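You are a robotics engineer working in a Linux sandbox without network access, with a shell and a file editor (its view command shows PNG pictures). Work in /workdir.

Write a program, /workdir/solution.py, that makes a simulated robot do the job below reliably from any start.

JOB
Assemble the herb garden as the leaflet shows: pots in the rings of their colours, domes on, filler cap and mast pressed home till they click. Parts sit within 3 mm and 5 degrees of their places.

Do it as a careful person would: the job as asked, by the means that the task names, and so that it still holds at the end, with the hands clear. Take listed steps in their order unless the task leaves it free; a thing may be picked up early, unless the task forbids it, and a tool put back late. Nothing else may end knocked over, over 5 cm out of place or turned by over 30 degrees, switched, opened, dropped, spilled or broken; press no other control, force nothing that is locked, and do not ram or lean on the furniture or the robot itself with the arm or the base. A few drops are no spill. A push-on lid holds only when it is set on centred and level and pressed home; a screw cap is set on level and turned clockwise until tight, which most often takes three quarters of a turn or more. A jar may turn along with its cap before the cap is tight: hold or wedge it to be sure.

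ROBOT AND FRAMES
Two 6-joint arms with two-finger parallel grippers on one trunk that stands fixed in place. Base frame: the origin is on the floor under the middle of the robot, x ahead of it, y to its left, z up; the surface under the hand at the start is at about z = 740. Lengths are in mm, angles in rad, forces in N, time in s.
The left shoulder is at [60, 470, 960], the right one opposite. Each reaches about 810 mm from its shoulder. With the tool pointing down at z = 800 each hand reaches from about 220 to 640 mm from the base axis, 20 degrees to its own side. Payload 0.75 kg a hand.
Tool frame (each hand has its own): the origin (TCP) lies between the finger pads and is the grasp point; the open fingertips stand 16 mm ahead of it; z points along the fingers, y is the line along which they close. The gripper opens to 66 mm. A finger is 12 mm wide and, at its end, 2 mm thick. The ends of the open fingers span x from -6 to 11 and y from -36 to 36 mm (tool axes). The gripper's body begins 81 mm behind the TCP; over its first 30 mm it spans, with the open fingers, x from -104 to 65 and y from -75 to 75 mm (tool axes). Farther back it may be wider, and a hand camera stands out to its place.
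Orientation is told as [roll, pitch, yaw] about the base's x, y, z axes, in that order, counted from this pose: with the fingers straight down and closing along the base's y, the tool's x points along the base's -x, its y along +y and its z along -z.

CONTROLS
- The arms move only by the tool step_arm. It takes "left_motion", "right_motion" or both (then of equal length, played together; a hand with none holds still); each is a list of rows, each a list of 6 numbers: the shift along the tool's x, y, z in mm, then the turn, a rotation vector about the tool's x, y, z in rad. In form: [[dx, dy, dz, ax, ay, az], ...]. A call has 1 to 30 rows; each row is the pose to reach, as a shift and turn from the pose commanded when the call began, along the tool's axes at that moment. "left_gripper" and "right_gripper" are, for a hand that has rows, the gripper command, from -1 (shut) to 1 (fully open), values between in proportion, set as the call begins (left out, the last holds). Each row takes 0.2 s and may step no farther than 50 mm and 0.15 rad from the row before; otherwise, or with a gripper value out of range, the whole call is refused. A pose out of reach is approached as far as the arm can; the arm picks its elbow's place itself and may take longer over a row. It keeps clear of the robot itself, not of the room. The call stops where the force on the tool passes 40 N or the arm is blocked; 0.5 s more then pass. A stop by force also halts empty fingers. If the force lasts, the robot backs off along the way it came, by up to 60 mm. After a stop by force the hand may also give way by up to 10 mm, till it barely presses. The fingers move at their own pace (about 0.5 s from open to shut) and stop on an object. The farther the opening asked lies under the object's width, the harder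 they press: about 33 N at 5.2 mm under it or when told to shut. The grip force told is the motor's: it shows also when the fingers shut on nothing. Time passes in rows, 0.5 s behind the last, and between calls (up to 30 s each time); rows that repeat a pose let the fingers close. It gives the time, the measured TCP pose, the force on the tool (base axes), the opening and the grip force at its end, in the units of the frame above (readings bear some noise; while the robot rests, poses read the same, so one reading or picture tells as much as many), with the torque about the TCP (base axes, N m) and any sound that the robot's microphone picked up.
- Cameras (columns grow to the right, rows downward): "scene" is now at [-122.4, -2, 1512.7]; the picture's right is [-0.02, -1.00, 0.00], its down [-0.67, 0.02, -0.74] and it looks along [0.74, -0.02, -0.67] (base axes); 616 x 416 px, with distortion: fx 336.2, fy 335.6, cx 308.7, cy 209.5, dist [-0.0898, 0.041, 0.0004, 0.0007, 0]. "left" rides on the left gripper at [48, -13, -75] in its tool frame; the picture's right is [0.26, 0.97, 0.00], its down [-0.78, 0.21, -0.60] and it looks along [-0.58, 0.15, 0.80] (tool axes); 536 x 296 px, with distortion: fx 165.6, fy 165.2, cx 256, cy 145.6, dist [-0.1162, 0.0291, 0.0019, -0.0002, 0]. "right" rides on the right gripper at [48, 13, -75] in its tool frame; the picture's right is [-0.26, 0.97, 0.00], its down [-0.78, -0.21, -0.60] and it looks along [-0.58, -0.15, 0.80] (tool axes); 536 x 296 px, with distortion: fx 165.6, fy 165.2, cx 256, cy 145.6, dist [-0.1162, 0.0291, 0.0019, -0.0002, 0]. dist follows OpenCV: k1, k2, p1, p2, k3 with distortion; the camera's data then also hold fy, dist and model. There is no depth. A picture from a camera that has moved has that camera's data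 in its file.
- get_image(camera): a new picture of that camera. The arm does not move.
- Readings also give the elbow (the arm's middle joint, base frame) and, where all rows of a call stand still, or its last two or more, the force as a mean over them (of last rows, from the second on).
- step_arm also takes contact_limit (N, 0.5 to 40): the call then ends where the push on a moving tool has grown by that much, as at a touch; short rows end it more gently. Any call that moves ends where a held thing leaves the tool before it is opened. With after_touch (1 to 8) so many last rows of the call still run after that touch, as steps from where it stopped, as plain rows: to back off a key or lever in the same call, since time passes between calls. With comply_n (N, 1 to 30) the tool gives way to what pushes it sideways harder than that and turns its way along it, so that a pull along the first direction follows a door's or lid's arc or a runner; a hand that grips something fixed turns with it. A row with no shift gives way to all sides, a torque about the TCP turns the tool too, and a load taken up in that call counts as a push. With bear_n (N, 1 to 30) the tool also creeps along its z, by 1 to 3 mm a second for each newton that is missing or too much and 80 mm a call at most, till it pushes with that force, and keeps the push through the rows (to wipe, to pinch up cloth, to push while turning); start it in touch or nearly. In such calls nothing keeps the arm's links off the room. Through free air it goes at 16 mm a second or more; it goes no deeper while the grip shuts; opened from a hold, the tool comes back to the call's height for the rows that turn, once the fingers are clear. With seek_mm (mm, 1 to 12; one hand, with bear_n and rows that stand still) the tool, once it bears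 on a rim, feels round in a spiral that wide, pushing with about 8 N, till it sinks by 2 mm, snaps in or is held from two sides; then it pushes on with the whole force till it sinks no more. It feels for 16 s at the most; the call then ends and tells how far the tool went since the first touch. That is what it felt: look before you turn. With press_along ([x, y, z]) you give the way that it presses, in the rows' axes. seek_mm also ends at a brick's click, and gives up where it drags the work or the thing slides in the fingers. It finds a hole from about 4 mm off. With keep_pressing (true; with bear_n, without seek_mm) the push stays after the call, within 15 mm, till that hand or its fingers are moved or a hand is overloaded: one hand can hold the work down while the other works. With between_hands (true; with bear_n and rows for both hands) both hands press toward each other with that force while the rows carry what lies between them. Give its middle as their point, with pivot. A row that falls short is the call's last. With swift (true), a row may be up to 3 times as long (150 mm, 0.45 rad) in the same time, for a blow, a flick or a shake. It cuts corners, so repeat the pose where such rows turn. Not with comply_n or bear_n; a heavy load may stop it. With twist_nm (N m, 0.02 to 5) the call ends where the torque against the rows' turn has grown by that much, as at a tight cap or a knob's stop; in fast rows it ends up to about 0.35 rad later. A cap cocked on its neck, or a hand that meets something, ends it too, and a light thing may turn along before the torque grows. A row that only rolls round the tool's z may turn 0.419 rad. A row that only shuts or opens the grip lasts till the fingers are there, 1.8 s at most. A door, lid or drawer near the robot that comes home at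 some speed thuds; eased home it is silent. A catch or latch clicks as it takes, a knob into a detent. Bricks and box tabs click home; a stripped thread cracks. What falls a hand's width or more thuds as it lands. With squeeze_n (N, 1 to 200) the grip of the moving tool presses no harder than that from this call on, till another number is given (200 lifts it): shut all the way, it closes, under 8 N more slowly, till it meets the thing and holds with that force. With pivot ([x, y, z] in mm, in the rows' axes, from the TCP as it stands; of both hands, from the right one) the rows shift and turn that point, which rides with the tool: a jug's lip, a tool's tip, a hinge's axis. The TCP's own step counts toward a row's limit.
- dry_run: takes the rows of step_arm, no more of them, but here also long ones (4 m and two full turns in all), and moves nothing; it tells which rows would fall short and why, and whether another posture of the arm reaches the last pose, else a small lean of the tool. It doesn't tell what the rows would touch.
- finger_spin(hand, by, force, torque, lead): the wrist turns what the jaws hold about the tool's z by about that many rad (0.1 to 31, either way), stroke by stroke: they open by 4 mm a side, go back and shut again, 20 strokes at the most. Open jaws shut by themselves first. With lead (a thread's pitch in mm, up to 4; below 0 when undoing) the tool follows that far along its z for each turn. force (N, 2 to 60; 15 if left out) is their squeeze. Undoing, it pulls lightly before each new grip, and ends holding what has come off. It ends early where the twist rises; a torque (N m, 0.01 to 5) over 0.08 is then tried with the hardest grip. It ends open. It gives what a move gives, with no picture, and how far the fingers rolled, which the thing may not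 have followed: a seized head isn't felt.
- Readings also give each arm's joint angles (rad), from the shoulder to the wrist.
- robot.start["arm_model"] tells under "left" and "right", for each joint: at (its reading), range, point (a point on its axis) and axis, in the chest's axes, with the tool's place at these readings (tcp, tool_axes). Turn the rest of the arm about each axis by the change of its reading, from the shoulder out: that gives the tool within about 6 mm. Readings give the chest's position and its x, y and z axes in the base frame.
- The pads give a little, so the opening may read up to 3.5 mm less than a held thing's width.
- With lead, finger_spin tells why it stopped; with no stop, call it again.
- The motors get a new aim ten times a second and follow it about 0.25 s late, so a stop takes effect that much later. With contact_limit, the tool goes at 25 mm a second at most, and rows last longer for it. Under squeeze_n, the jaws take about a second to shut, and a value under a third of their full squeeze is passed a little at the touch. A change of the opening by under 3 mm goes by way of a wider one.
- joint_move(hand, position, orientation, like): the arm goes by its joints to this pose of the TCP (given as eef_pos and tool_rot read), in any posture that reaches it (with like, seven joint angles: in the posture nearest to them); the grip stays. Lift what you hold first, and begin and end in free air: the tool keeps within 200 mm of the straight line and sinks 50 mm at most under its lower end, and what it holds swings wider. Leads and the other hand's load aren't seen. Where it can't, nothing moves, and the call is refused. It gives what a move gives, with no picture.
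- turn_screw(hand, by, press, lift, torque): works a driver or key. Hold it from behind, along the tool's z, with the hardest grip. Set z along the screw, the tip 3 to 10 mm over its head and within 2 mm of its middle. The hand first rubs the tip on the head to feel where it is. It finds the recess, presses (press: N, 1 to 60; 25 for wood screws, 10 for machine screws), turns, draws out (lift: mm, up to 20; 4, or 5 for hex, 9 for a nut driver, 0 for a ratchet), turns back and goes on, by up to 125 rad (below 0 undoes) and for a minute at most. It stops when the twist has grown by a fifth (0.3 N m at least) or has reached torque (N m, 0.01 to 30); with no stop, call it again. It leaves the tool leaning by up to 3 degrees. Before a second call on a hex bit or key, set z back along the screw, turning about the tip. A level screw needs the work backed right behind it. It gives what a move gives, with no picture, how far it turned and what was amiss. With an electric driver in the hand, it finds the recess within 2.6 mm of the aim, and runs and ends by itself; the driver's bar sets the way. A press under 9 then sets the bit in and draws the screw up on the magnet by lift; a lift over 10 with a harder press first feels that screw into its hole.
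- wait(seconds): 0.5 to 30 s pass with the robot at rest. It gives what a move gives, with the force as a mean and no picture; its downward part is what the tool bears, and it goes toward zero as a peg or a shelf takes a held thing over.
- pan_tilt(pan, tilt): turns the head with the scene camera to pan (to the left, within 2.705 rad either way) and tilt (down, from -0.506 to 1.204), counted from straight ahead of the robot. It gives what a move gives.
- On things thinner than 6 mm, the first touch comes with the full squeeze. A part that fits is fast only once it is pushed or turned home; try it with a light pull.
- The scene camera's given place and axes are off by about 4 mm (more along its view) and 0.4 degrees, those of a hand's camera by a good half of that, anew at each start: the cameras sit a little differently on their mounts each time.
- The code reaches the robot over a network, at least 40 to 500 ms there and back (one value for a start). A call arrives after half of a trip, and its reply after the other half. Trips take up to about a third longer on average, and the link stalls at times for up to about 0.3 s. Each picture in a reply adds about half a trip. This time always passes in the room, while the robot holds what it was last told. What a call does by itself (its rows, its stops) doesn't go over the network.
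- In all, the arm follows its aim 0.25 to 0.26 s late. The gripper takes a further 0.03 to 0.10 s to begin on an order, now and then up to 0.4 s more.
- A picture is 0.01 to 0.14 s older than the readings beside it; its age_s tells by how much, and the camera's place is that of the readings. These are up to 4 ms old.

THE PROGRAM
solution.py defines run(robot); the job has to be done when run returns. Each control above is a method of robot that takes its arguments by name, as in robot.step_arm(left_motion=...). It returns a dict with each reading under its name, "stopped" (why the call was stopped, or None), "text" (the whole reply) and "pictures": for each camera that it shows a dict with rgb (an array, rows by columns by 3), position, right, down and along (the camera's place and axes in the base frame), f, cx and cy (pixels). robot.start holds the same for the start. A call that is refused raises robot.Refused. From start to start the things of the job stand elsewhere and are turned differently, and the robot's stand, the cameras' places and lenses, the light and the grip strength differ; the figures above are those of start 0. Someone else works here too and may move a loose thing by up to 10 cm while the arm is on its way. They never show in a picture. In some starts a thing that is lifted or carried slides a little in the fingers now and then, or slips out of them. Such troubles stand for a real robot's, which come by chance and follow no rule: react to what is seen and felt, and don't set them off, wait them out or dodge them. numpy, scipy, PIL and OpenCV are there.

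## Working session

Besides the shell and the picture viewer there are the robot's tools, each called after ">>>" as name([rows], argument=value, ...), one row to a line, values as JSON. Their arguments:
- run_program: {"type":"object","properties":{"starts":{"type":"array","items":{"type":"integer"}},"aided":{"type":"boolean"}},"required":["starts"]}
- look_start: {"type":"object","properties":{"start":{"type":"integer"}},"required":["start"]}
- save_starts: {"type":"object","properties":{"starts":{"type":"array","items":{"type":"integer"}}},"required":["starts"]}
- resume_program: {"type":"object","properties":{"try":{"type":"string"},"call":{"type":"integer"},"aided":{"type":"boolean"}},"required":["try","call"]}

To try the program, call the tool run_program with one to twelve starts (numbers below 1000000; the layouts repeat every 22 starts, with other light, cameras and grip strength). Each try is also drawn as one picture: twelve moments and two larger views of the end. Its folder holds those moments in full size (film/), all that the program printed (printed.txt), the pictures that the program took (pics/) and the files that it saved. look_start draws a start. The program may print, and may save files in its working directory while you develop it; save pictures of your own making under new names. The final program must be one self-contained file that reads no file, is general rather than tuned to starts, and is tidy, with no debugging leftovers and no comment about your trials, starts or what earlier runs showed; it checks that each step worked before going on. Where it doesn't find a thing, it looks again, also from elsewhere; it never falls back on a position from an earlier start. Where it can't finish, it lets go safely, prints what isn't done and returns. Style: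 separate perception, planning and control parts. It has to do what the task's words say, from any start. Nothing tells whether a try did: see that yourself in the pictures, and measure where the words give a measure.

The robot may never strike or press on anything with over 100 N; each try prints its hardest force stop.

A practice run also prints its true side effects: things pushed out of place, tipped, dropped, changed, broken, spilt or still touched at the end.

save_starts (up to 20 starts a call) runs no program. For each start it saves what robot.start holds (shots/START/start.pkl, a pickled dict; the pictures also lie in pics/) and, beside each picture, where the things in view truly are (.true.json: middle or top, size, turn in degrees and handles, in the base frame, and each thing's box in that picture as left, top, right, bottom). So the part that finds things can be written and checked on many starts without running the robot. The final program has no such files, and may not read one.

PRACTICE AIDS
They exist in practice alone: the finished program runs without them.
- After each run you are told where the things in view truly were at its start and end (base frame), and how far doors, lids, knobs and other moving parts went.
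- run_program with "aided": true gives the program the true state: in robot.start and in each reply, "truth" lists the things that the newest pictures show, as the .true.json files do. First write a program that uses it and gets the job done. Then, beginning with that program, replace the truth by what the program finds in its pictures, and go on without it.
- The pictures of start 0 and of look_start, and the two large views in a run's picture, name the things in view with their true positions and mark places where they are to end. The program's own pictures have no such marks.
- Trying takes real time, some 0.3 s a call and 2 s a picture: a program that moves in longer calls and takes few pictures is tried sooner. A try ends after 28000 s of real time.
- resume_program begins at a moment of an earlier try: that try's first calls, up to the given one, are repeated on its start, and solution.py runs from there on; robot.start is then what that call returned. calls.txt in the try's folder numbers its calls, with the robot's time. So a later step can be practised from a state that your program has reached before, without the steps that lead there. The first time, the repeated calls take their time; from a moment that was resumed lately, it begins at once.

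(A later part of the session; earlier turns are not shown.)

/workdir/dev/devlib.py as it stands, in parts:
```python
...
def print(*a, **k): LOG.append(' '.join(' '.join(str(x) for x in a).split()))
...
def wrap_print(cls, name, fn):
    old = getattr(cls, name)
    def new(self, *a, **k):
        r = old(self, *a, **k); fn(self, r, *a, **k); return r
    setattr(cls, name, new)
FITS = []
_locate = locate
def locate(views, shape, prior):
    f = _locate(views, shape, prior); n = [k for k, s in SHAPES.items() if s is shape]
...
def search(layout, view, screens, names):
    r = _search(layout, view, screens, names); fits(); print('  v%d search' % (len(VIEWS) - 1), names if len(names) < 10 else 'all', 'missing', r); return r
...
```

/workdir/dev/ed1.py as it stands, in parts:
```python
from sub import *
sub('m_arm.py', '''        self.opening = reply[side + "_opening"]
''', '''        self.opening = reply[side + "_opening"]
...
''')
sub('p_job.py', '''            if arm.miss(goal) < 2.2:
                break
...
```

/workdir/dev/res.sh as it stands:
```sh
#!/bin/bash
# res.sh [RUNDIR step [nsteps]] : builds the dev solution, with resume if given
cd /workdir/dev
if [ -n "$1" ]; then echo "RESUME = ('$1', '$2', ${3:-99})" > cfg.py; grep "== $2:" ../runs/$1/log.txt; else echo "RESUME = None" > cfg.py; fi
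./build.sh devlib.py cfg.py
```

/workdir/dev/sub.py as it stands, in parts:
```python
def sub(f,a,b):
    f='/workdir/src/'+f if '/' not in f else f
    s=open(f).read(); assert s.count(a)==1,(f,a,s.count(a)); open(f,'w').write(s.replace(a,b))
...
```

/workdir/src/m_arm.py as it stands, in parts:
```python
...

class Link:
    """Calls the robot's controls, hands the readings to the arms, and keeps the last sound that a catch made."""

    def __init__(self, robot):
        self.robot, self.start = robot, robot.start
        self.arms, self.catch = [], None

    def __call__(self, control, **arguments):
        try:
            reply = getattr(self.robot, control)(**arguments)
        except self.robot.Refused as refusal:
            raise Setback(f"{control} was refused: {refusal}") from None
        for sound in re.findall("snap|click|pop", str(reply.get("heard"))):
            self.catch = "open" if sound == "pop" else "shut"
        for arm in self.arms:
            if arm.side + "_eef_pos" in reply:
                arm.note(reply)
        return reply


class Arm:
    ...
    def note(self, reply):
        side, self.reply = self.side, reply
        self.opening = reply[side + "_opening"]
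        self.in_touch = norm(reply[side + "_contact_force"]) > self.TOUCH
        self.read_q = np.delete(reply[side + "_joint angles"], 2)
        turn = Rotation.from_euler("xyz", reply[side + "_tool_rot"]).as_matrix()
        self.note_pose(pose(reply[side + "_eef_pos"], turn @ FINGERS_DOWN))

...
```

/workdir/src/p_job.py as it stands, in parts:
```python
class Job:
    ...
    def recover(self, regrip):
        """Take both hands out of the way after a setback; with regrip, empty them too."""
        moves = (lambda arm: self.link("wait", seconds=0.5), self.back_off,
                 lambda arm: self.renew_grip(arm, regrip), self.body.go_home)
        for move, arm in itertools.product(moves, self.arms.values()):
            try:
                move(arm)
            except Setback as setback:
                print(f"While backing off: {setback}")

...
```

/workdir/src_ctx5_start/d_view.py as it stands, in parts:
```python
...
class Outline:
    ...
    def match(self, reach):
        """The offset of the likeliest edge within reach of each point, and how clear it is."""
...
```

```bash
cd /workdir/dev; cat > s2.py <<'E'
import glob,re,sys,numpy as np,collections
R=collections.defaultdict(list); TR=collections.defaultdict(list)
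for r in sys.argv[1:]:
  for f in sorted(glob.glob('/workdir/runs/%03d_*/log.txt'%int(r))):
    L=open(f).read().split('\n'); step=None
    for l in L:
        m=re.match(r'== (.*?)\d?:',l)
        if m: step=m[1]
        m=re.match(r'v\d+ seated \[(.*?)\]',l)
        if m: R[step].append(np.array(m[1].split(),float))
    d=eval([l for l in L if l.startswith('{')][-1]) if any(l.startswith('{') for l in L) else {}
    d={k:np.array(re.search(r'\[(.*)\]',v)[1].split(),float) for k,v in d.items() if v}
    for k,v in d.items(): TR[k].append(np.r_[v, v-d.get('deck',0*v)])
for k,v in R.items():
    v=np.array(v); print('%-12s'%k,len(v),'mean',v.mean(0).round(1)[:3],'xy',np.sort(np.hypot(v[:,0],v[:,1]))[::-1][:8].round(1))
for k,v in TR.items():
    v=np.array(v); print('TRUE %-12s'%k,len(v),'mean',v.mean(0).round(1)[:3],'xy',np.sort(np.hypot(v[:,0],v[:,1]))[::-1][:6].round(1),'vs deck',np.sort(np.hypot(v[:,3],v[:,4]))[::-1][:6].round(1))
E
python s2.py 18 19 20 21 22 27; ls ../runs | cut -c1-3 | uniq -c | tail -14
```

```text
lamp         28 mean [-0.3  0.3 -0.5] xy [0.8 0.8 0.8 0.8 0.8 0.7 0.7 0.7]
float        38 mean [-0.4  0.8  0.2] xy [2.  1.7 1.6 1.6 1.5 1.4 1.4 1.3]
deck         39 mean [ 0.3  0.5 -0. ] xy [1.4 1.2 1.2 1.1 1.1 1.1 1.1 1. ]
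cap          12 mean [ 0.2 -0.3  0.6] xy [0.7 0.7 0.6 0.3 0.3 0.3 0.3 0.3]
green pot    38 mean [ 0.2 -0.1 -0.1] xy [0.9 0.8 0.8 0.8 0.8 0.8 0.7 0.7]
yellow pot   38 mean [-0.2  0.2  0. ] xy [1.  1.  0.9 0.9 0.8 0.8 0.8 0.7]
purple pot   37 mean [ 0.1  0.  -0. ] xy [0.8 0.8 0.7 0.7 0.6 0.6 0.6 0.6]
green dome   40 mean [ 0.3 -0.4  0.6] xy [10.2  9.5  8.9  6.4  1.7  1.6  1.5  1.5]
yellow dome  38 mean [-0.4  0.2  0.2] xy [2.1 1.8 1.5 1.5 1.4 1.4 1.3 1.3]
purple dome  36 mean [-0.2  0.   0.6] xy [1.9 1.5 1.4 1.1 1.  1.  0.9 0.9]
mast         11 mean [ 0.   0.2 -0.2] xy [0.3 0.3 0.2 0.2 0.2 0.2 0.2 0.1]
TRUE float        30 mean [ 0.  -0.4  0. ] xy [1.8 1.6 1.5 1.5 1.5 1.3] vs deck [2.9 2.9 2.2 2.2 2.1 2.1]
TRUE deck         37 mean [-0.7  0.6  0. ] xy [2.  2.  1.6 1.5 1.5 1.4] vs deck [0. 0. 0. 0. 0. 0.]
TRUE cap          35 mean [-0.7  0.5  0.2] xy [2.  1.8 1.8 1.7 1.7 1.5] vs deck [1.4 1.4 1.4 1.4 1.3 1.1]
TRUE green pot    36 mean [-0.9  0.7 -0.5] xy [3.  3.  2.5 2.1 2.1 2.1] vs deck [1.8 1.8 1.8 1.7 1.7 1.5]
TRUE yellow pot   36 mean [-1.   0.7 -0.5] xy [2.9 2.6 2.5 2.5 2.3 2.3] vs deck [1.6 1.4 1.4 1.4 1.4 1.4]
TRUE purple pot   35 mean [-1.   0.7 -0.5] xy [2.2 2.2 2.2 2.1 2.1 2.1] vs deck [1.5 1.4 1.4 1.4 1.4 1.3]
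TRUE green dome   34 mean [-1.   0.5 -0.2] xy [3.1 2.9 2.7 2.7 2.5 2.5] vs deck [2.2 2.2 2.  1.9 1.9 1.8]
TRUE yellow dome  36 mean [-2.6  0.4 -0.2] xy [65.8  2.9  2.5  2.3  2.3  2.1] vs deck [65.3  2.   1.6  1.6  1.5  1.4]
TRUE purple dome  34 mean [-0.9  0.5 -0.2] xy [2.3 2.2 2.1 2.1 2.1 2.1] vs deck [2.2 2.  1.4 1.3 1.3 1.2]
TRUE mast         31 mean [ 0.2 -0.2  0. ] xy [1.3 1.1 1.1 1.1 1.  0.9] vs deck [2.4 2.4 1.9 1.8 1.8 1.8]
TRUE lamp         29 mean [ 0.3 -0.3 -1.1] xy [3.5 1.1 1.  1.  1.  0.9] vs deck [4.6 2.3 2.1 2.  1.9 1.8]
      6 014
      1 015
      1 016
      1 017
      1 018
     12 019
      4 020
      1 021
     12 022
      4 023
      4 024
      4 025
      3 026
     12 027
```

```bash
cd /workdir/dev; cat > ed2.py <<'E'
from sub import *
sub('m_arm.py','''        side, self.reply = self.side, reply
''','''        side = self.side
''')
sub('./devlib.py','''FITS = []
''','''FITS = []
wrap_print(Arm, 'note', lambda self, r, reply: setattr(self, 'reply', reply))
''')
sub('p_job.py','''            except Setback as setback:
                print(f"While backing''','''            except SETBACKS as setback:
                print(f"While backing''')
sub('p_job.py','''            except Setback as setback:
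                print(f"{title}''','''            except SETBACKS as setback:
                print(f"{title}''')
sub('m_arm.py','''class Link:''','''SETBACKS = (Setback, np.linalg.LinAlgError)


class Link:''')
E
python ed2.py; ./res.sh
```

```text
2331 solution.py
```

>>> run_program(starts=[313,314,315,316,317,318,319,320,321,322,323,324], aided=true)

```text
start 313: the program ran to its end; ended at 816 s after 463 calls; force stops 0; side effects: none; picture: runs/028_start313/film.png
truly, at the start (base frame, mm): herb trough middle [530.0, -39.0, 776.0], turned -80.0 degrees; float gauge middle [360.0, -109.0, 781.0], turned -99.0 degrees; pot deck middle [492.0, 305.0, 755.0], turned -99.0 degrees; basil pot middle [348.0, -302.0, 777.0], turned -55.0 degrees; seedling dome middle [474.0, -476.0, 761.0], turned -77.0 degrees; thyme pot middle [544.0, -243.0, 777.0], turned -75.0 degrees; seedling dome middle [611.0, -352.0, 761.0], turned -78.0 degrees; sage pot middle [339.0, -210.0, 777.0], turned -106.0 degrees; seedling dome middle [640.0, -457.0, 761.0], turned -75.0 degrees; grow lamp middle [711.0, 262.0, 755.0], turned -111.0 degrees; filler cap middle [454.0, -379.0, 748.0], turned -55.0 degrees; lamp mast middle [648.0, -251.0, 863.0], turned -95.0 degrees; mast holder middle [648.0, -251.0, 760.0], turned -95.0 degrees
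truly, at the end (base frame, mm): herb trough middle [368.0, 0.0, 776.0], turned -90.0 degrees; float gauge middle [379.0, -104.0, 791.0], turned -115.0 degrees; pot deck middle [350.0, 1.0, 817.0], turned -90.0 degrees; basil pot middle [365.0, 93.0, 799.0], turned -102.0 degrees; seedling dome middle [364.0, 27.0, 834.0], turned -17.0 degrees; thyme pot middle [365.0, 27.0, 799.0], turned -46.0 degrees; seedling dome middle [364.0, -39.0, 834.0], turned -34.0 degrees; sage pot middle [365.0, -39.0, 799.0], turned -94.0 degrees; seedling dome middle [365.0, 92.0, 834.0], turned -16.0 degrees; grow lamp middle [398.0, 0.0, 976.0], turned -90.0 degrees; filler cap middle [322.0, -103.0, 817.0], turned -12.0 degrees; lamp mast middle [438.0, 0.0, 877.0], turned 0.0 degrees
calibration, attempt 1: the hands' cameras do not make out the trough
The herb garden is assembled.

start 314: the program ran to its end; ended at 958 s after 545 calls; force stops 0; side effects: none; picture: runs/028_start314/film.png
truly, at the start (base frame, mm): herb trough middle [506.0, -43.0, 776.0], turned -97.0 degrees; float gauge middle [521.0, -230.0, 781.0], turned -79.0 degrees; pot deck middle [405.0, 277.0, 755.0], turned -57.0 degrees; basil pot middle [402.0, -430.0, 777.0], turned -68.0 degrees; seedling dome middle [510.0, -444.0, 761.0], turned -105.0 degrees; thyme pot middle [591.0, -267.0, 777.0], turned -84.0 degrees; seedling dome middle [614.0, -347.0, 761.0], turned -104.0 degrees; sage pot middle [483.0, -300.0, 777.0], turned -86.0 degrees; seedling dome middle [697.0, -449.0, 761.0], turned -68.0 degrees; grow lamp middle [612.0, 315.0, 755.0], turned -96.0 degrees; filler cap middle [536.0, -365.0, 748.0], turned -86.0 degrees; lamp mast middle [686.0, -256.0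, 863.0], turned -83.0 degrees
truly, at the end (base frame, mm): herb trough middle [380.0, -22.0, 776.0], turned -107.0 degrees; float gauge middle [360.0, -125.0, 791.0], turned -80.0 degrees; pot deck middle [363.0, -16.0, 817.0], turned -107.0 degrees; basil pot middle [404.0, 68.0, 799.0], turned -74.0 degrees; seedling dome middle [384.0, 5.0, 834.0], turned -47.0 degrees; thyme pot middle [384.0, 5.0, 799.0], turned -43.0 degrees; seedling dome middle [404.0, 68.0, 834.0], turned -60.0 degrees; sage pot middle [365.0, -58.0, 799.0], turned -41.0 degrees; seedling dome middle [366.0, -58.0, 834.0], turned -10.0 degrees; grow lamp middle [408.0, -31.0, 976.0], turned -106.0 degrees; filler cap middle [306.0, -108.0, 817.0], turned -28.0 degrees; lamp mast middle [446.0, -42.0, 877.0], turned -16.0 degrees
deck, attempt 1: the deck is not where it was
mast, attempt 1: the mast is not seen in the hand
The herb garden is assembled.

start 315: the program ran to its end; ended at 850 s after 391 calls; force stops 0; side effects: none; picture: runs/028_start315/film.png
truly, at the start (base frame, mm): herb trough middle [550.0, -40.0, 776.0], turned -79.0 degrees; float gauge middle [355.0, -167.0, 781.0], turned -88.0 degrees; pot deck middle [394.0, 297.0, 755.0], turned -73.0 degrees; basil pot middle [417.0, -421.0, 777.0], turned -118.0 degrees; seedling dome middle [538.0, -464.0, 761.0], turned -97.0 degrees; thyme pot middle [559.0, -252.0, 777.0], turned -78.0 degrees; seedling dome middle [631.0, -346.0, 761.0], turned -100.0 degrees; sage pot middle [390.0, -276.0, 777.0], turned -94.0 degrees; seedling dome middle [710.0, -454.0, 761.0], turned -86.0 degrees; grow lamp middle [652.0, 341.0, 755.0], turned -108.0 degrees; filler cap middle [473.0,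 -303.0, 748.0], turned -126.0 degrees; lamp mast middle [650.0, -254.0, 863.0], turned -95.0 degrees; mast holder middle [650.0, -254.0, 760.0], turned -95.0 degrees
truly, at the end (base frame, mm): herb trough middle [377.0, -13.0, 776.0], turned -96.0 degrees; float gauge middle [377.0, -117.0, 791.0], turned -109.0 degrees; pot deck middle [360.0, -11.0, 817.0], turned -96.0 degrees; basil pot middle [385.0, 80.0, 799.0], turned -141.0 degrees; seedling dome middle [385.0, 79.0, 834.0], turned 2.0 degrees; thyme pot middle [377.0, 14.0, 799.0], turned -59.0 degrees; seedling dome middle [377.0, 15.0, 834.0], turned -61.0 degrees; sage pot middle [370.0, -52.0, 799.0], turned -67.0 degrees; seedling dome middle [370.0, -52.0, 834.0], turned -62.0 degrees; grow lamp middle [407.0, -17.0, 976.0], turned -96.0 degrees; filler cap middle [320.0, -111.0, 817.0], turned -87.0 degrees; lamp mast middle [446.0, -21.0, 877.0], turned -6.0 degrees
The herb garden is assembled.

start 316: the program ran to its end; ended at 1187 s after 520 calls; force stops 0; side effects: none; picture: runs/028_start316/film.png
truly, at the start (base frame, mm): herb trough middle [558.0, -15.0, 776.0], turned -90.0 degrees; float gauge middle [339.0, -120.0, 781.0], turned -52.0 degrees; pot deck middle [447.0, 306.0, 755.0], turned -110.0 degrees; basil pot middle [376.0, -350.0, 777.0], turned -108.0 degrees; seedling dome middle [487.0, -435.0, 761.0], turned -83.0 degrees; thyme pot middle [543.0, -229.0, 777.0], turned -118.0 degrees; seedling dome middle [646.0, -339.0, 761.0], turned -103.0 degrees; sage pot middle [332.0, -198.0, 777.0], turned -93.0 degrees; seedling dome middle [635.0, -424.0, 761.0], turned -70.0 degrees; grow lamp middle [681.0, 274.0, 755.0], turned -60.0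 degrees; filler cap middle [427.0, -250.0, 748.0], turned -66.0 degrees; lamp mast middle [642.0, -244.0, 863.0], turned -92.0 degrees; mast holder middle [642.0, -244.0, 760.0], turned -92.0 degrees
truly, at the end (base frame, mm): herb trough middle [380.0, -14.0, 776.0], turned -102.0 degrees; float gauge middle [370.0, -118.0, 791.0], turned -94.0 degrees; pot deck middle [362.0, -9.0, 817.0], turned -102.0 degrees; basil pot middle [395.0, 78.0, 799.0], turned -134.0 degrees; seedling dome middle [394.0, 78.0, 834.0], turned 25.0 degrees; thyme pot middle [381.0, 14.0, 799.0], turned -86.0 degrees; seedling dome middle [367.0, -51.0, 834.0], turned -71.0 degrees; sage pot middle [367.0, -51.0, 799.0], turned -114.0 degrees; seedling dome middle [380.0, 14.0, 834.0], turned -9.0 degrees; grow lamp middle [409.0, -20.0, 976.0], turned -102.0 degrees; filler cap middle [313.0, -105.0, 817.0], turned -34.0 degrees; lamp mast middle [448.0, -28.0, 877.0], turned -12.0 degrees
lamp, attempt 1: the left arm cannot reach there
lamp, attempt 2: the lamp is not seen in the hand
lamp, attempt 3: the lamp is not seen in the hand
The herb garden is assembled.

start 317: the program ran to its end; ended at 924 s after 426 calls; force stops 0; side effects: none; picture: runs/028_start317/film.png
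truly, at the start (base frame, mm): herb trough middle [579.0, -30.0, 776.0], turned -101.0 degrees; float gauge middle [467.0, -257.0, 781.0], turned -93.0 degrees; pot deck middle [425.0, 319.0, 755.0], turned -71.0 degrees; basil pot middle [457.0, -423.0, 777.0], turned -68.0 degrees; seedling dome middle [552.0, -457.0, 761.0], turned -123.0 degrees; thyme pot middle [579.0, -234.0, 777.0], turned -82.0 degrees; seedling dome middle [668.0, -351.0, 761.0], turned -62.0 degrees; sage pot middle [390.0, -330.0, 777.0], turned -60.0 degrees; seedling dome middle [654.0, -423.0, 761.0], turned -86.0 degrees; grow lamp middle [645.0, 270.0, 755.0], turned -91.0 degrees; filler cap middle [500.0, -346.0, 748.0], turned -86.0 degrees; lamp mast middle [666.0, -263.0, 863.0], turned -83.0 degrees; mast holder middle [666.0, -263.0, 760.0], turned -83.0 degrees
truly, at the end (base frame, mm): herb trough middle [381.0, -30.0, 776.0], turned -114.0 degrees; float gauge middle [349.0, -129.0, 791.0], turned -101.0 degrees; pot deck middle [366.0, -22.0, 817.0], turned -114.0 degrees; basil pot middle [416.0, 57.0, 799.0], turned -75.0 degrees; seedling dome middle [416.0, 57.0, 834.0], turned -101.0 degrees; thyme pot middle [389.0, -3.0, 799.0], turned -79.0 degrees; seedling dome middle [389.0, -4.0, 834.0], turned -55.0 degrees; sage pot middle [363.0, -63.0, 799.0], turned -35.0 degrees; seedling dome middle [363.0, -63.0, 834.0], turned -34.0 degrees; grow lamp middle [409.0, -42.0, 976.0], turned -114.0 degrees; filler cap middle [298.0, -105.0, 817.0], turned -50.0 degrees; lamp mast middle [445.0, -58.0, 877.0], turned -24.0 degrees
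The herb garden is assembled.

start 318: the program ran to its end; ended at 867 s after 460 calls; force stops 0; side effects: none; picture: runs/028_start318/film.png
truly, at the start (base frame, mm): herb trough middle [590.0, -9.0, 776.0], turned -100.0 degrees; float gauge middle [354.0, -183.0, 781.0], turned -127.0 degrees; pot deck middle [477.0, 318.0, 755.0], turned -89.0 degrees; basil pot middle [406.0, -414.0, 777.0], turned -70.0 degrees; seedling dome middle [547.0, -450.0, 761.0], turned -116.0 degrees; thyme pot middle [552.0, -273.0, 777.0], turned -72.0 degrees; seedling dome middle [635.0, -325.0, 761.0], turned -98.0 degrees; sage pot middle [462.0, -327.0, 777.0], turned -96.0 degrees; seedling dome middle [730.0, -373.0, 761.0], turned -95.0 degrees; grow lamp middle [645.0, 340.0, 755.0], turned -88.0 degrees; filler cap middle [527.0, -360.0, 748.0], turned -91.0 degrees; lamp mast middle [663.0, -224.0, 863.0], turned -110.0 degrees; mast holder middle [663.0, -224.0, 760.0], turned -110.0 degrees
truly, at the end (base frame, mm): herb trough middle [377.0, -24.0, 776.0], turned -114.0 degrees; float gauge middle [344.0, -124.0, 791.0], turned -145.0 degrees; pot deck middle [361.0, -17.0, 817.0], turned -114.0 degrees; basil pot middle [411.0, 61.0, 799.0], turned -95.0 degrees; seedling dome middle [411.0, 62.0, 834.0], turned -95.0 degrees; thyme pot middle [385.0, 1.0, 799.0], turned -21.0 degrees; seedling dome middle [384.0, 2.0, 834.0], turned -51.0 degrees; sage pot middle [358.0, -59.0, 799.0], turned -58.0 degrees; seedling dome middle [358.0, -59.0, 834.0], turned -89.0 degrees; grow lamp middle [404.0, -37.0, 976.0], turned -114.0 degrees; filler cap middle [293.0, -100.0, 817.0], turned -41.0 degrees; lamp mast middle [440.0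, -53.0, 877.0], turned -24.0 degrees
float, attempt 1: the float does not go in
The herb garden is assembled.

start 319: the program ran to its end; ended at 1651 s after 734 calls; force stops 0; side effects: none; picture: runs/028_start319/film.png
truly, at the start (base frame, mm): herb trough middle [586.0, -11.0, 776.0], turned -76.0 degrees; float gauge middle [382.0, -119.0, 781.0], turned -85.0 degrees; pot deck middle [429.0, 320.0, 755.0], turned -101.0 degrees; basil pot middle [373.0, -304.0, 777.0], turned -114.0 degrees; seedling dome middle [445.0, -407.0, 761.0], turned -79.0 degrees; thyme pot middle [552.0, -246.0, 777.0], turned -93.0 degrees; seedling dome middle [724.0, -363.0, 761.0], turned -69.0 degrees; sage pot middle [460.0, -334.0, 777.0], turned -89.0 degrees; seedling dome middle [649.0, -469.0, 761.0], turned -64.0 degrees; grow lamp middle [646.0, 287.0, 755.0], turned -84.0 degrees; filler cap middle [569.0, -392.0, 748.0], turned -110.0 degrees; lamp mast middle [651.0, -236.0, 863.0], turned -101.0 degrees; mast holder middle [651.0, -236.0, 760.0], turned -101.0 degrees
truly, at the end (base frame, mm): herb trough middle [380.0, 5.0, 776.0], turned -89.0 degrees; float gauge middle [394.0, -98.0, 791.0], turned -89.0 degrees; pot deck middle [363.0, 6.0, 817.0], turned -89.0 degrees; basil pot middle [376.0, 99.0, 799.0], turned -10.0 degrees; seedling dome middle [376.0, 99.0, 834.0], turned -65.0 degrees; thyme pot middle [377.0, 33.0, 799.0], turned -64.0 degrees; seedling dome middle [377.0, 32.0, 834.0], turned -37.0 degrees; sage pot middle [378.0, -34.0, 799.0], turned -35.0 degrees; seedling dome middle [378.0, -33.0, 834.0], turned -4.0 degrees; grow lamp middle [491.0, 434.0, 795.0], turned -29.0 degrees; filler cap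 middle [336.0, -99.0, 817.0], turned -64.0 degrees; lamp mast middle [450.0, 6.0, 877.0], turned 1.0 degrees
purple dome, attempt 1: the purple dome is not found
lamp, attempt 1: the mast is not where it was
lamp, attempt 2: the mast is not where it was
lamp, attempt 3: the mast is not where it was
lamp, attempt 4: the mast is not where it was
lamp, attempt 5: the mast is not where it was
lamp, attempt 6: the mast is not where it was
Not done: lamp, a catch is open

start 320: the program ran to its end; ended at 810 s after 436 calls; force stops 0; side effects: none; picture: runs/028_start320/film.png
truly, at the start (base frame, mm): herb trough middle [533.0, -23.0, 776.0], turned -113.0 degrees; float gauge middle [428.0, -241.0, 781.0], turned -97.0 degrees; pot deck middle [440.0, 310.0, 755.0], turned -88.0 degrees; basil pot middle [445.0, -442.0, 777.0], turned -125.0 degrees; seedling dome middle [548.0, -478.0, 761.0], turned -78.0 degrees; thyme pot middle [531.0, -237.0, 777.0], turned -100.0 degrees; seedling dome middle [619.0, -353.0, 761.0], turned -91.0 degrees; sage pot middle [358.0, -244.0, 777.0], turned -75.0 degrees; seedling dome middle [619.0, -448.0, 761.0], turned -95.0 degrees; grow lamp middle [637.0, 299.0, 755.0], turned -82.0 degrees; filler cap middle [448.0, -321.0, 748.0], turned -117.0 degrees; lamp mast middle [626.0, -264.0, 863.0], turned -80.0 degrees; mast holder middle [626.0, -264.0, 760.0], turned -80.0 degrees
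truly, at the end (base frame, mm): herb trough middle [379.0, -30.0, 776.0], turned -113.0 degrees; float gauge middle [349.0, -130.0, 791.0], turned -66.0 degrees; pot deck middle [362.0, -22.0, 817.0], turned -113.0 degrees; basil pot middle [412.0, 58.0, 799.0], turned -14.0 degrees; seedling dome middle [385.0, -3.0, 834.0], turned -23.0 degrees; thyme pot middle [386.0, -3.0, 799.0], turned -81.0 degrees; seedling dome middle [360.0, -63.0, 834.0], turned -84.0 degrees; sage pot middle [360.0, -64.0, 799.0], turned -68.0 degrees; seedling dome middle [411.0, 57.0, 834.0], turned -45.0 degrees; grow lamp middle [406.0, -42.0, 976.0], turned -113.0 degrees; filler cap middle [296.0, -107.0, 817.0], turned -87.0 degrees; lamp mast middle [443.0, -57.0, 877.0], turned -23.0 degrees; mast holder middle [626.0, -265.0, 760.0], turned -80.0 degrees
lamp, attempt 1: the lamp is not where it was
The herb garden is assembled.

start 321: the program ran to its end; ended at 859 s after 498 calls; force stops 0; side effects: none; picture: runs/028_start321/film.png
truly, at the start (base frame, mm): herb trough middle [507.0, -27.0, 776.0], turned -120.0 degrees; float gauge middle [454.0, -234.0, 781.0], turned -95.0 degrees; pot deck middle [443.0, 314.0, 755.0], turned -83.0 degrees; basil pot middle [346.0, -282.0, 777.0], turned -124.0 degrees; seedling dome middle [448.0, -476.0, 761.0], turned -103.0 degrees; thyme pot middle [528.0, -243.0, 777.0], turned -100.0 degrees; seedling dome middle [714.0, -361.0, 761.0], turned -110.0 degrees; sage pot middle [442.0, -306.0, 777.0], turned -59.0 degrees; seedling dome middle [551.0, -428.0, 761.0], turned -122.0 degrees; grow lamp middle [628.0, 347.0, 755.0], turned -72.0 degrees; filler cap middle [457.0, -390.0, 748.0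], turned -83.0 degrees; lamp mast middle [628.0, -261.0, 863.0], turned -95.0 degrees; mast holder middle [628.0, -261.0, 760.0], turned -95.0 degrees
truly, at the end (base frame, mm): herb trough middle [377.0, -29.0, 776.0], turned -114.0 degrees; float gauge middle [345.0, -128.0, 791.0], turned -73.0 degrees; pot deck middle [361.0, -21.0, 817.0], turned -114.0 degrees; basil pot middle [412.0, 58.0, 799.0], turned -41.0 degrees; seedling dome middle [412.0, 58.0, 834.0], turned -113.0 degrees; thyme pot middle [385.0, -3.0, 799.0], turned -64.0 degrees; seedling dome middle [358.0, -64.0, 834.0], turned -105.0 degrees; sage pot middle [358.0, -63.0, 799.0], turned -39.0 degrees; seedling dome middle [384.0, -2.0, 834.0], turned -71.0 degrees; grow lamp middle [404.0, -41.0, 976.0], turned -114.0 degrees; filler cap middle [293.0, -104.0, 817.0], turned -48.0 degrees; lamp mast middle [440.0, -57.0, 877.0], turned -24.0 degrees; mast holder middle [627.0, -261.0, 760.0], turned -95.0 degrees
deck, attempt 1: the deck does not go in
The herb garden is assembled.

start 322: the program ran to its end; ended at 811 s after 428 calls; force stops 0; side effects: none; picture: runs/028_start322/film.png
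truly, at the start (base frame, mm): herb trough middle [542.0, -12.0, 776.0], turned -101.0 degrees; float gauge middle [425.0, -214.0, 781.0], turned -66.0 degrees; pot deck middle [539.0, 337.0, 755.0], turned -93.0 degrees; basil pot middle [386.0, -418.0, 777.0], turned -68.0 degrees; seedling dome middle [491.0, -440.0, 761.0], turned -91.0 degrees; thyme pot middle [541.0, -230.0, 777.0], turned -78.0 degrees; seedling dome middle [645.0, -335.0, 761.0], turned -81.0 degrees; sage pot middle [343.0, -225.0, 777.0], turned -71.0 degrees; seedling dome middle [636.0, -404.0, 761.0], turned -92.0 degrees; grow lamp middle [737.0, 289.0, 755.0], turned -58.0 degrees; filler cap middle [464.0, -292.0, 748.0], turned -83.0 degrees; lamp mast middle [628.0, -253.0, 863.0], turned -85.0 degrees
truly, at the end (base frame, mm): herb trough middle [381.0, -22.0, 776.0], turned -114.0 degrees; float gauge middle [348.0, -121.0, 791.0], turned -44.0 degrees; pot deck middle [365.0, -14.0, 817.0], turned -114.0 degrees; basil pot middle [415.0, 65.0, 799.0], turned 39.0 degrees; seedling dome middle [415.0, 64.0, 834.0], turned 5.0 degrees; thyme pot middle [389.0, 4.0, 799.0], turned -57.0 degrees; seedling dome middle [388.0, 4.0, 834.0], turned -75.0 degrees; sage pot middle [362.0, -55.0, 799.0], turned -65.0 degrees; seedling dome middle [361.0, -56.0, 834.0], turned -41.0 degrees; grow lamp middle [408.0, -34.0, 976.0], turned -114.0 degrees; filler cap middle [297.0, -97.0, 817.0], turned -61.0 degrees; lamp mast middle [444.0, -50.0, 877.0], turned -23.0 degrees; mast holder middle [628.0, -253.0, 760.0], turned -85.0 degrees
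The herb garden is assembled.

start 323: the program ran to its end; ended at 1005 s after 637 calls; force stops 0; side effects: none; picture: runs/028_start323/film.png
truly, at the start (base frame, mm): herb trough middle [540.0, -7.0, 776.0], turned -84.0 degrees; float gauge middle [443.0, -237.0, 781.0], turned -130.0 degrees; pot deck middle [516.0, 340.0, 755.0], turned -84.0 degrees; basil pot middle [357.0, -402.0, 777.0], turned -99.0 degrees; seedling dome middle [493.0, -436.0, 761.0], turned -114.0 degrees; thyme pot middle [522.0, -215.0, 777.0], turned -79.0 degrees; seedling dome middle [636.0, -348.0, 761.0], turned -54.0 degrees; sage pot middle [356.0, -209.0, 777.0], turned -109.0 degrees; seedling dome middle [660.0, -463.0, 761.0], turned -93.0 degrees; grow lamp middle [758.0, 276.0, 755.0], turned -111.0 degrees; filler cap middle [542.0, -306.0, 748.0], turned -87.0 degrees; lamp mast middle [628.0, -238.0, 863.0], turned -74.0 degrees; mast holder middle [628.0, -238.0, 760.0], turned -74.0 degrees
truly, at the end (base frame, mm): herb trough middle [375.0, -6.0, 776.0], turned -91.0 degrees; float gauge middle [386.0, -109.0, 791.0], turned -134.0 degrees; pot deck middle [358.0, -5.0, 817.0], turned -91.0 degrees; basil pot middle [373.0, 86.0, 799.0], turned 19.0 degrees; seedling dome middle [374.0, 86.0, 834.0], turned -10.0 degrees; thyme pot middle [373.0, 21.0, 799.0], turned -36.0 degrees; seedling dome middle [372.0, -46.0, 834.0], turned -11.0 degrees; sage pot middle [372.0, -45.0, 799.0], turned -100.0 degrees; seedling dome middle [373.0, 20.0, 834.0], turned -37.0 degrees; grow lamp middle [405.0, -6.0, 976.0], turned -91.0 degrees; filler cap middle [328.0, -108.0, 817.0], turned -26.0 degrees; lamp mast middle [445.0,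 -7.0, 877.0], turned -1.0 degrees
deck, attempt 1: stopped in row 17 (left hand): the held thing left the tool; the commanded pose is now the measured one
lamp, attempt 1: the lamp does not line up with its seat
The herb garden is assembled.

start 324: the program ran to its end; ended at 735 s after 403 calls; force stops 0; side effects: none; picture: runs/028_start324/film.png
truly, at the start (base frame, mm): herb trough middle [500.0, -11.0, 776.0], turned -101.0 degrees; float gauge middle [353.0, -207.0, 781.0], turned -107.0 degrees; pot deck middle [479.0, 327.0, 755.0], turned -98.0 degrees; basil pot middle [376.0, -367.0, 777.0], turned -96.0 degrees; seedling dome middle [547.0, -473.0, 761.0], turned -71.0 degrees; thyme pot middle [551.0, -256.0, 777.0], turned -88.0 degrees; seedling dome middle [635.0, -345.0, 761.0], turned -83.0 degrees; sage pot middle [476.0, -343.0, 777.0], turned -85.0 degrees; seedling dome middle [710.0, -442.0, 761.0], turned -106.0 degrees; grow lamp middle [652.0, 304.0, 755.0], turned -81.0 degrees; filler cap middle [561.0, -377.0, 748.0], turned -99.0 degrees; lamp mast middle [635.0, -251.0, 863.0], turned -81.0 degrees
truly, at the end (base frame, mm): herb trough middle [378.0, -30.0, 776.0], turned -113.0 degrees; float gauge middle [347.0, -130.0, 791.0], turned -99.0 degrees; pot deck middle [361.0, -23.0, 817.0], turned -113.0 degrees; basil pot middle [411.0, 56.0, 799.0], turned -136.0 degrees; seedling dome middle [410.0, 56.0, 834.0], turned -50.0 degrees; thyme pot middle [385.0, -4.0, 799.0], turned -80.0 degrees; seedling dome middle [384.0, -5.0, 834.0], turned -46.0 degrees; sage pot middle [359.0, -65.0, 799.0], turned -51.0 degrees; seedling dome middle [358.0, -65.0, 834.0], turned -54.0 degrees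; grow lamp middle [405.0, -42.0, 976.0], turned -113.0 degrees; filler cap middle [294.0, -107.0, 817.0], turned -61.0 degrees; lamp mast middle [441.0, -57.0, 877.0], turned -23.0 degrees
The herb garden is assembled.
```

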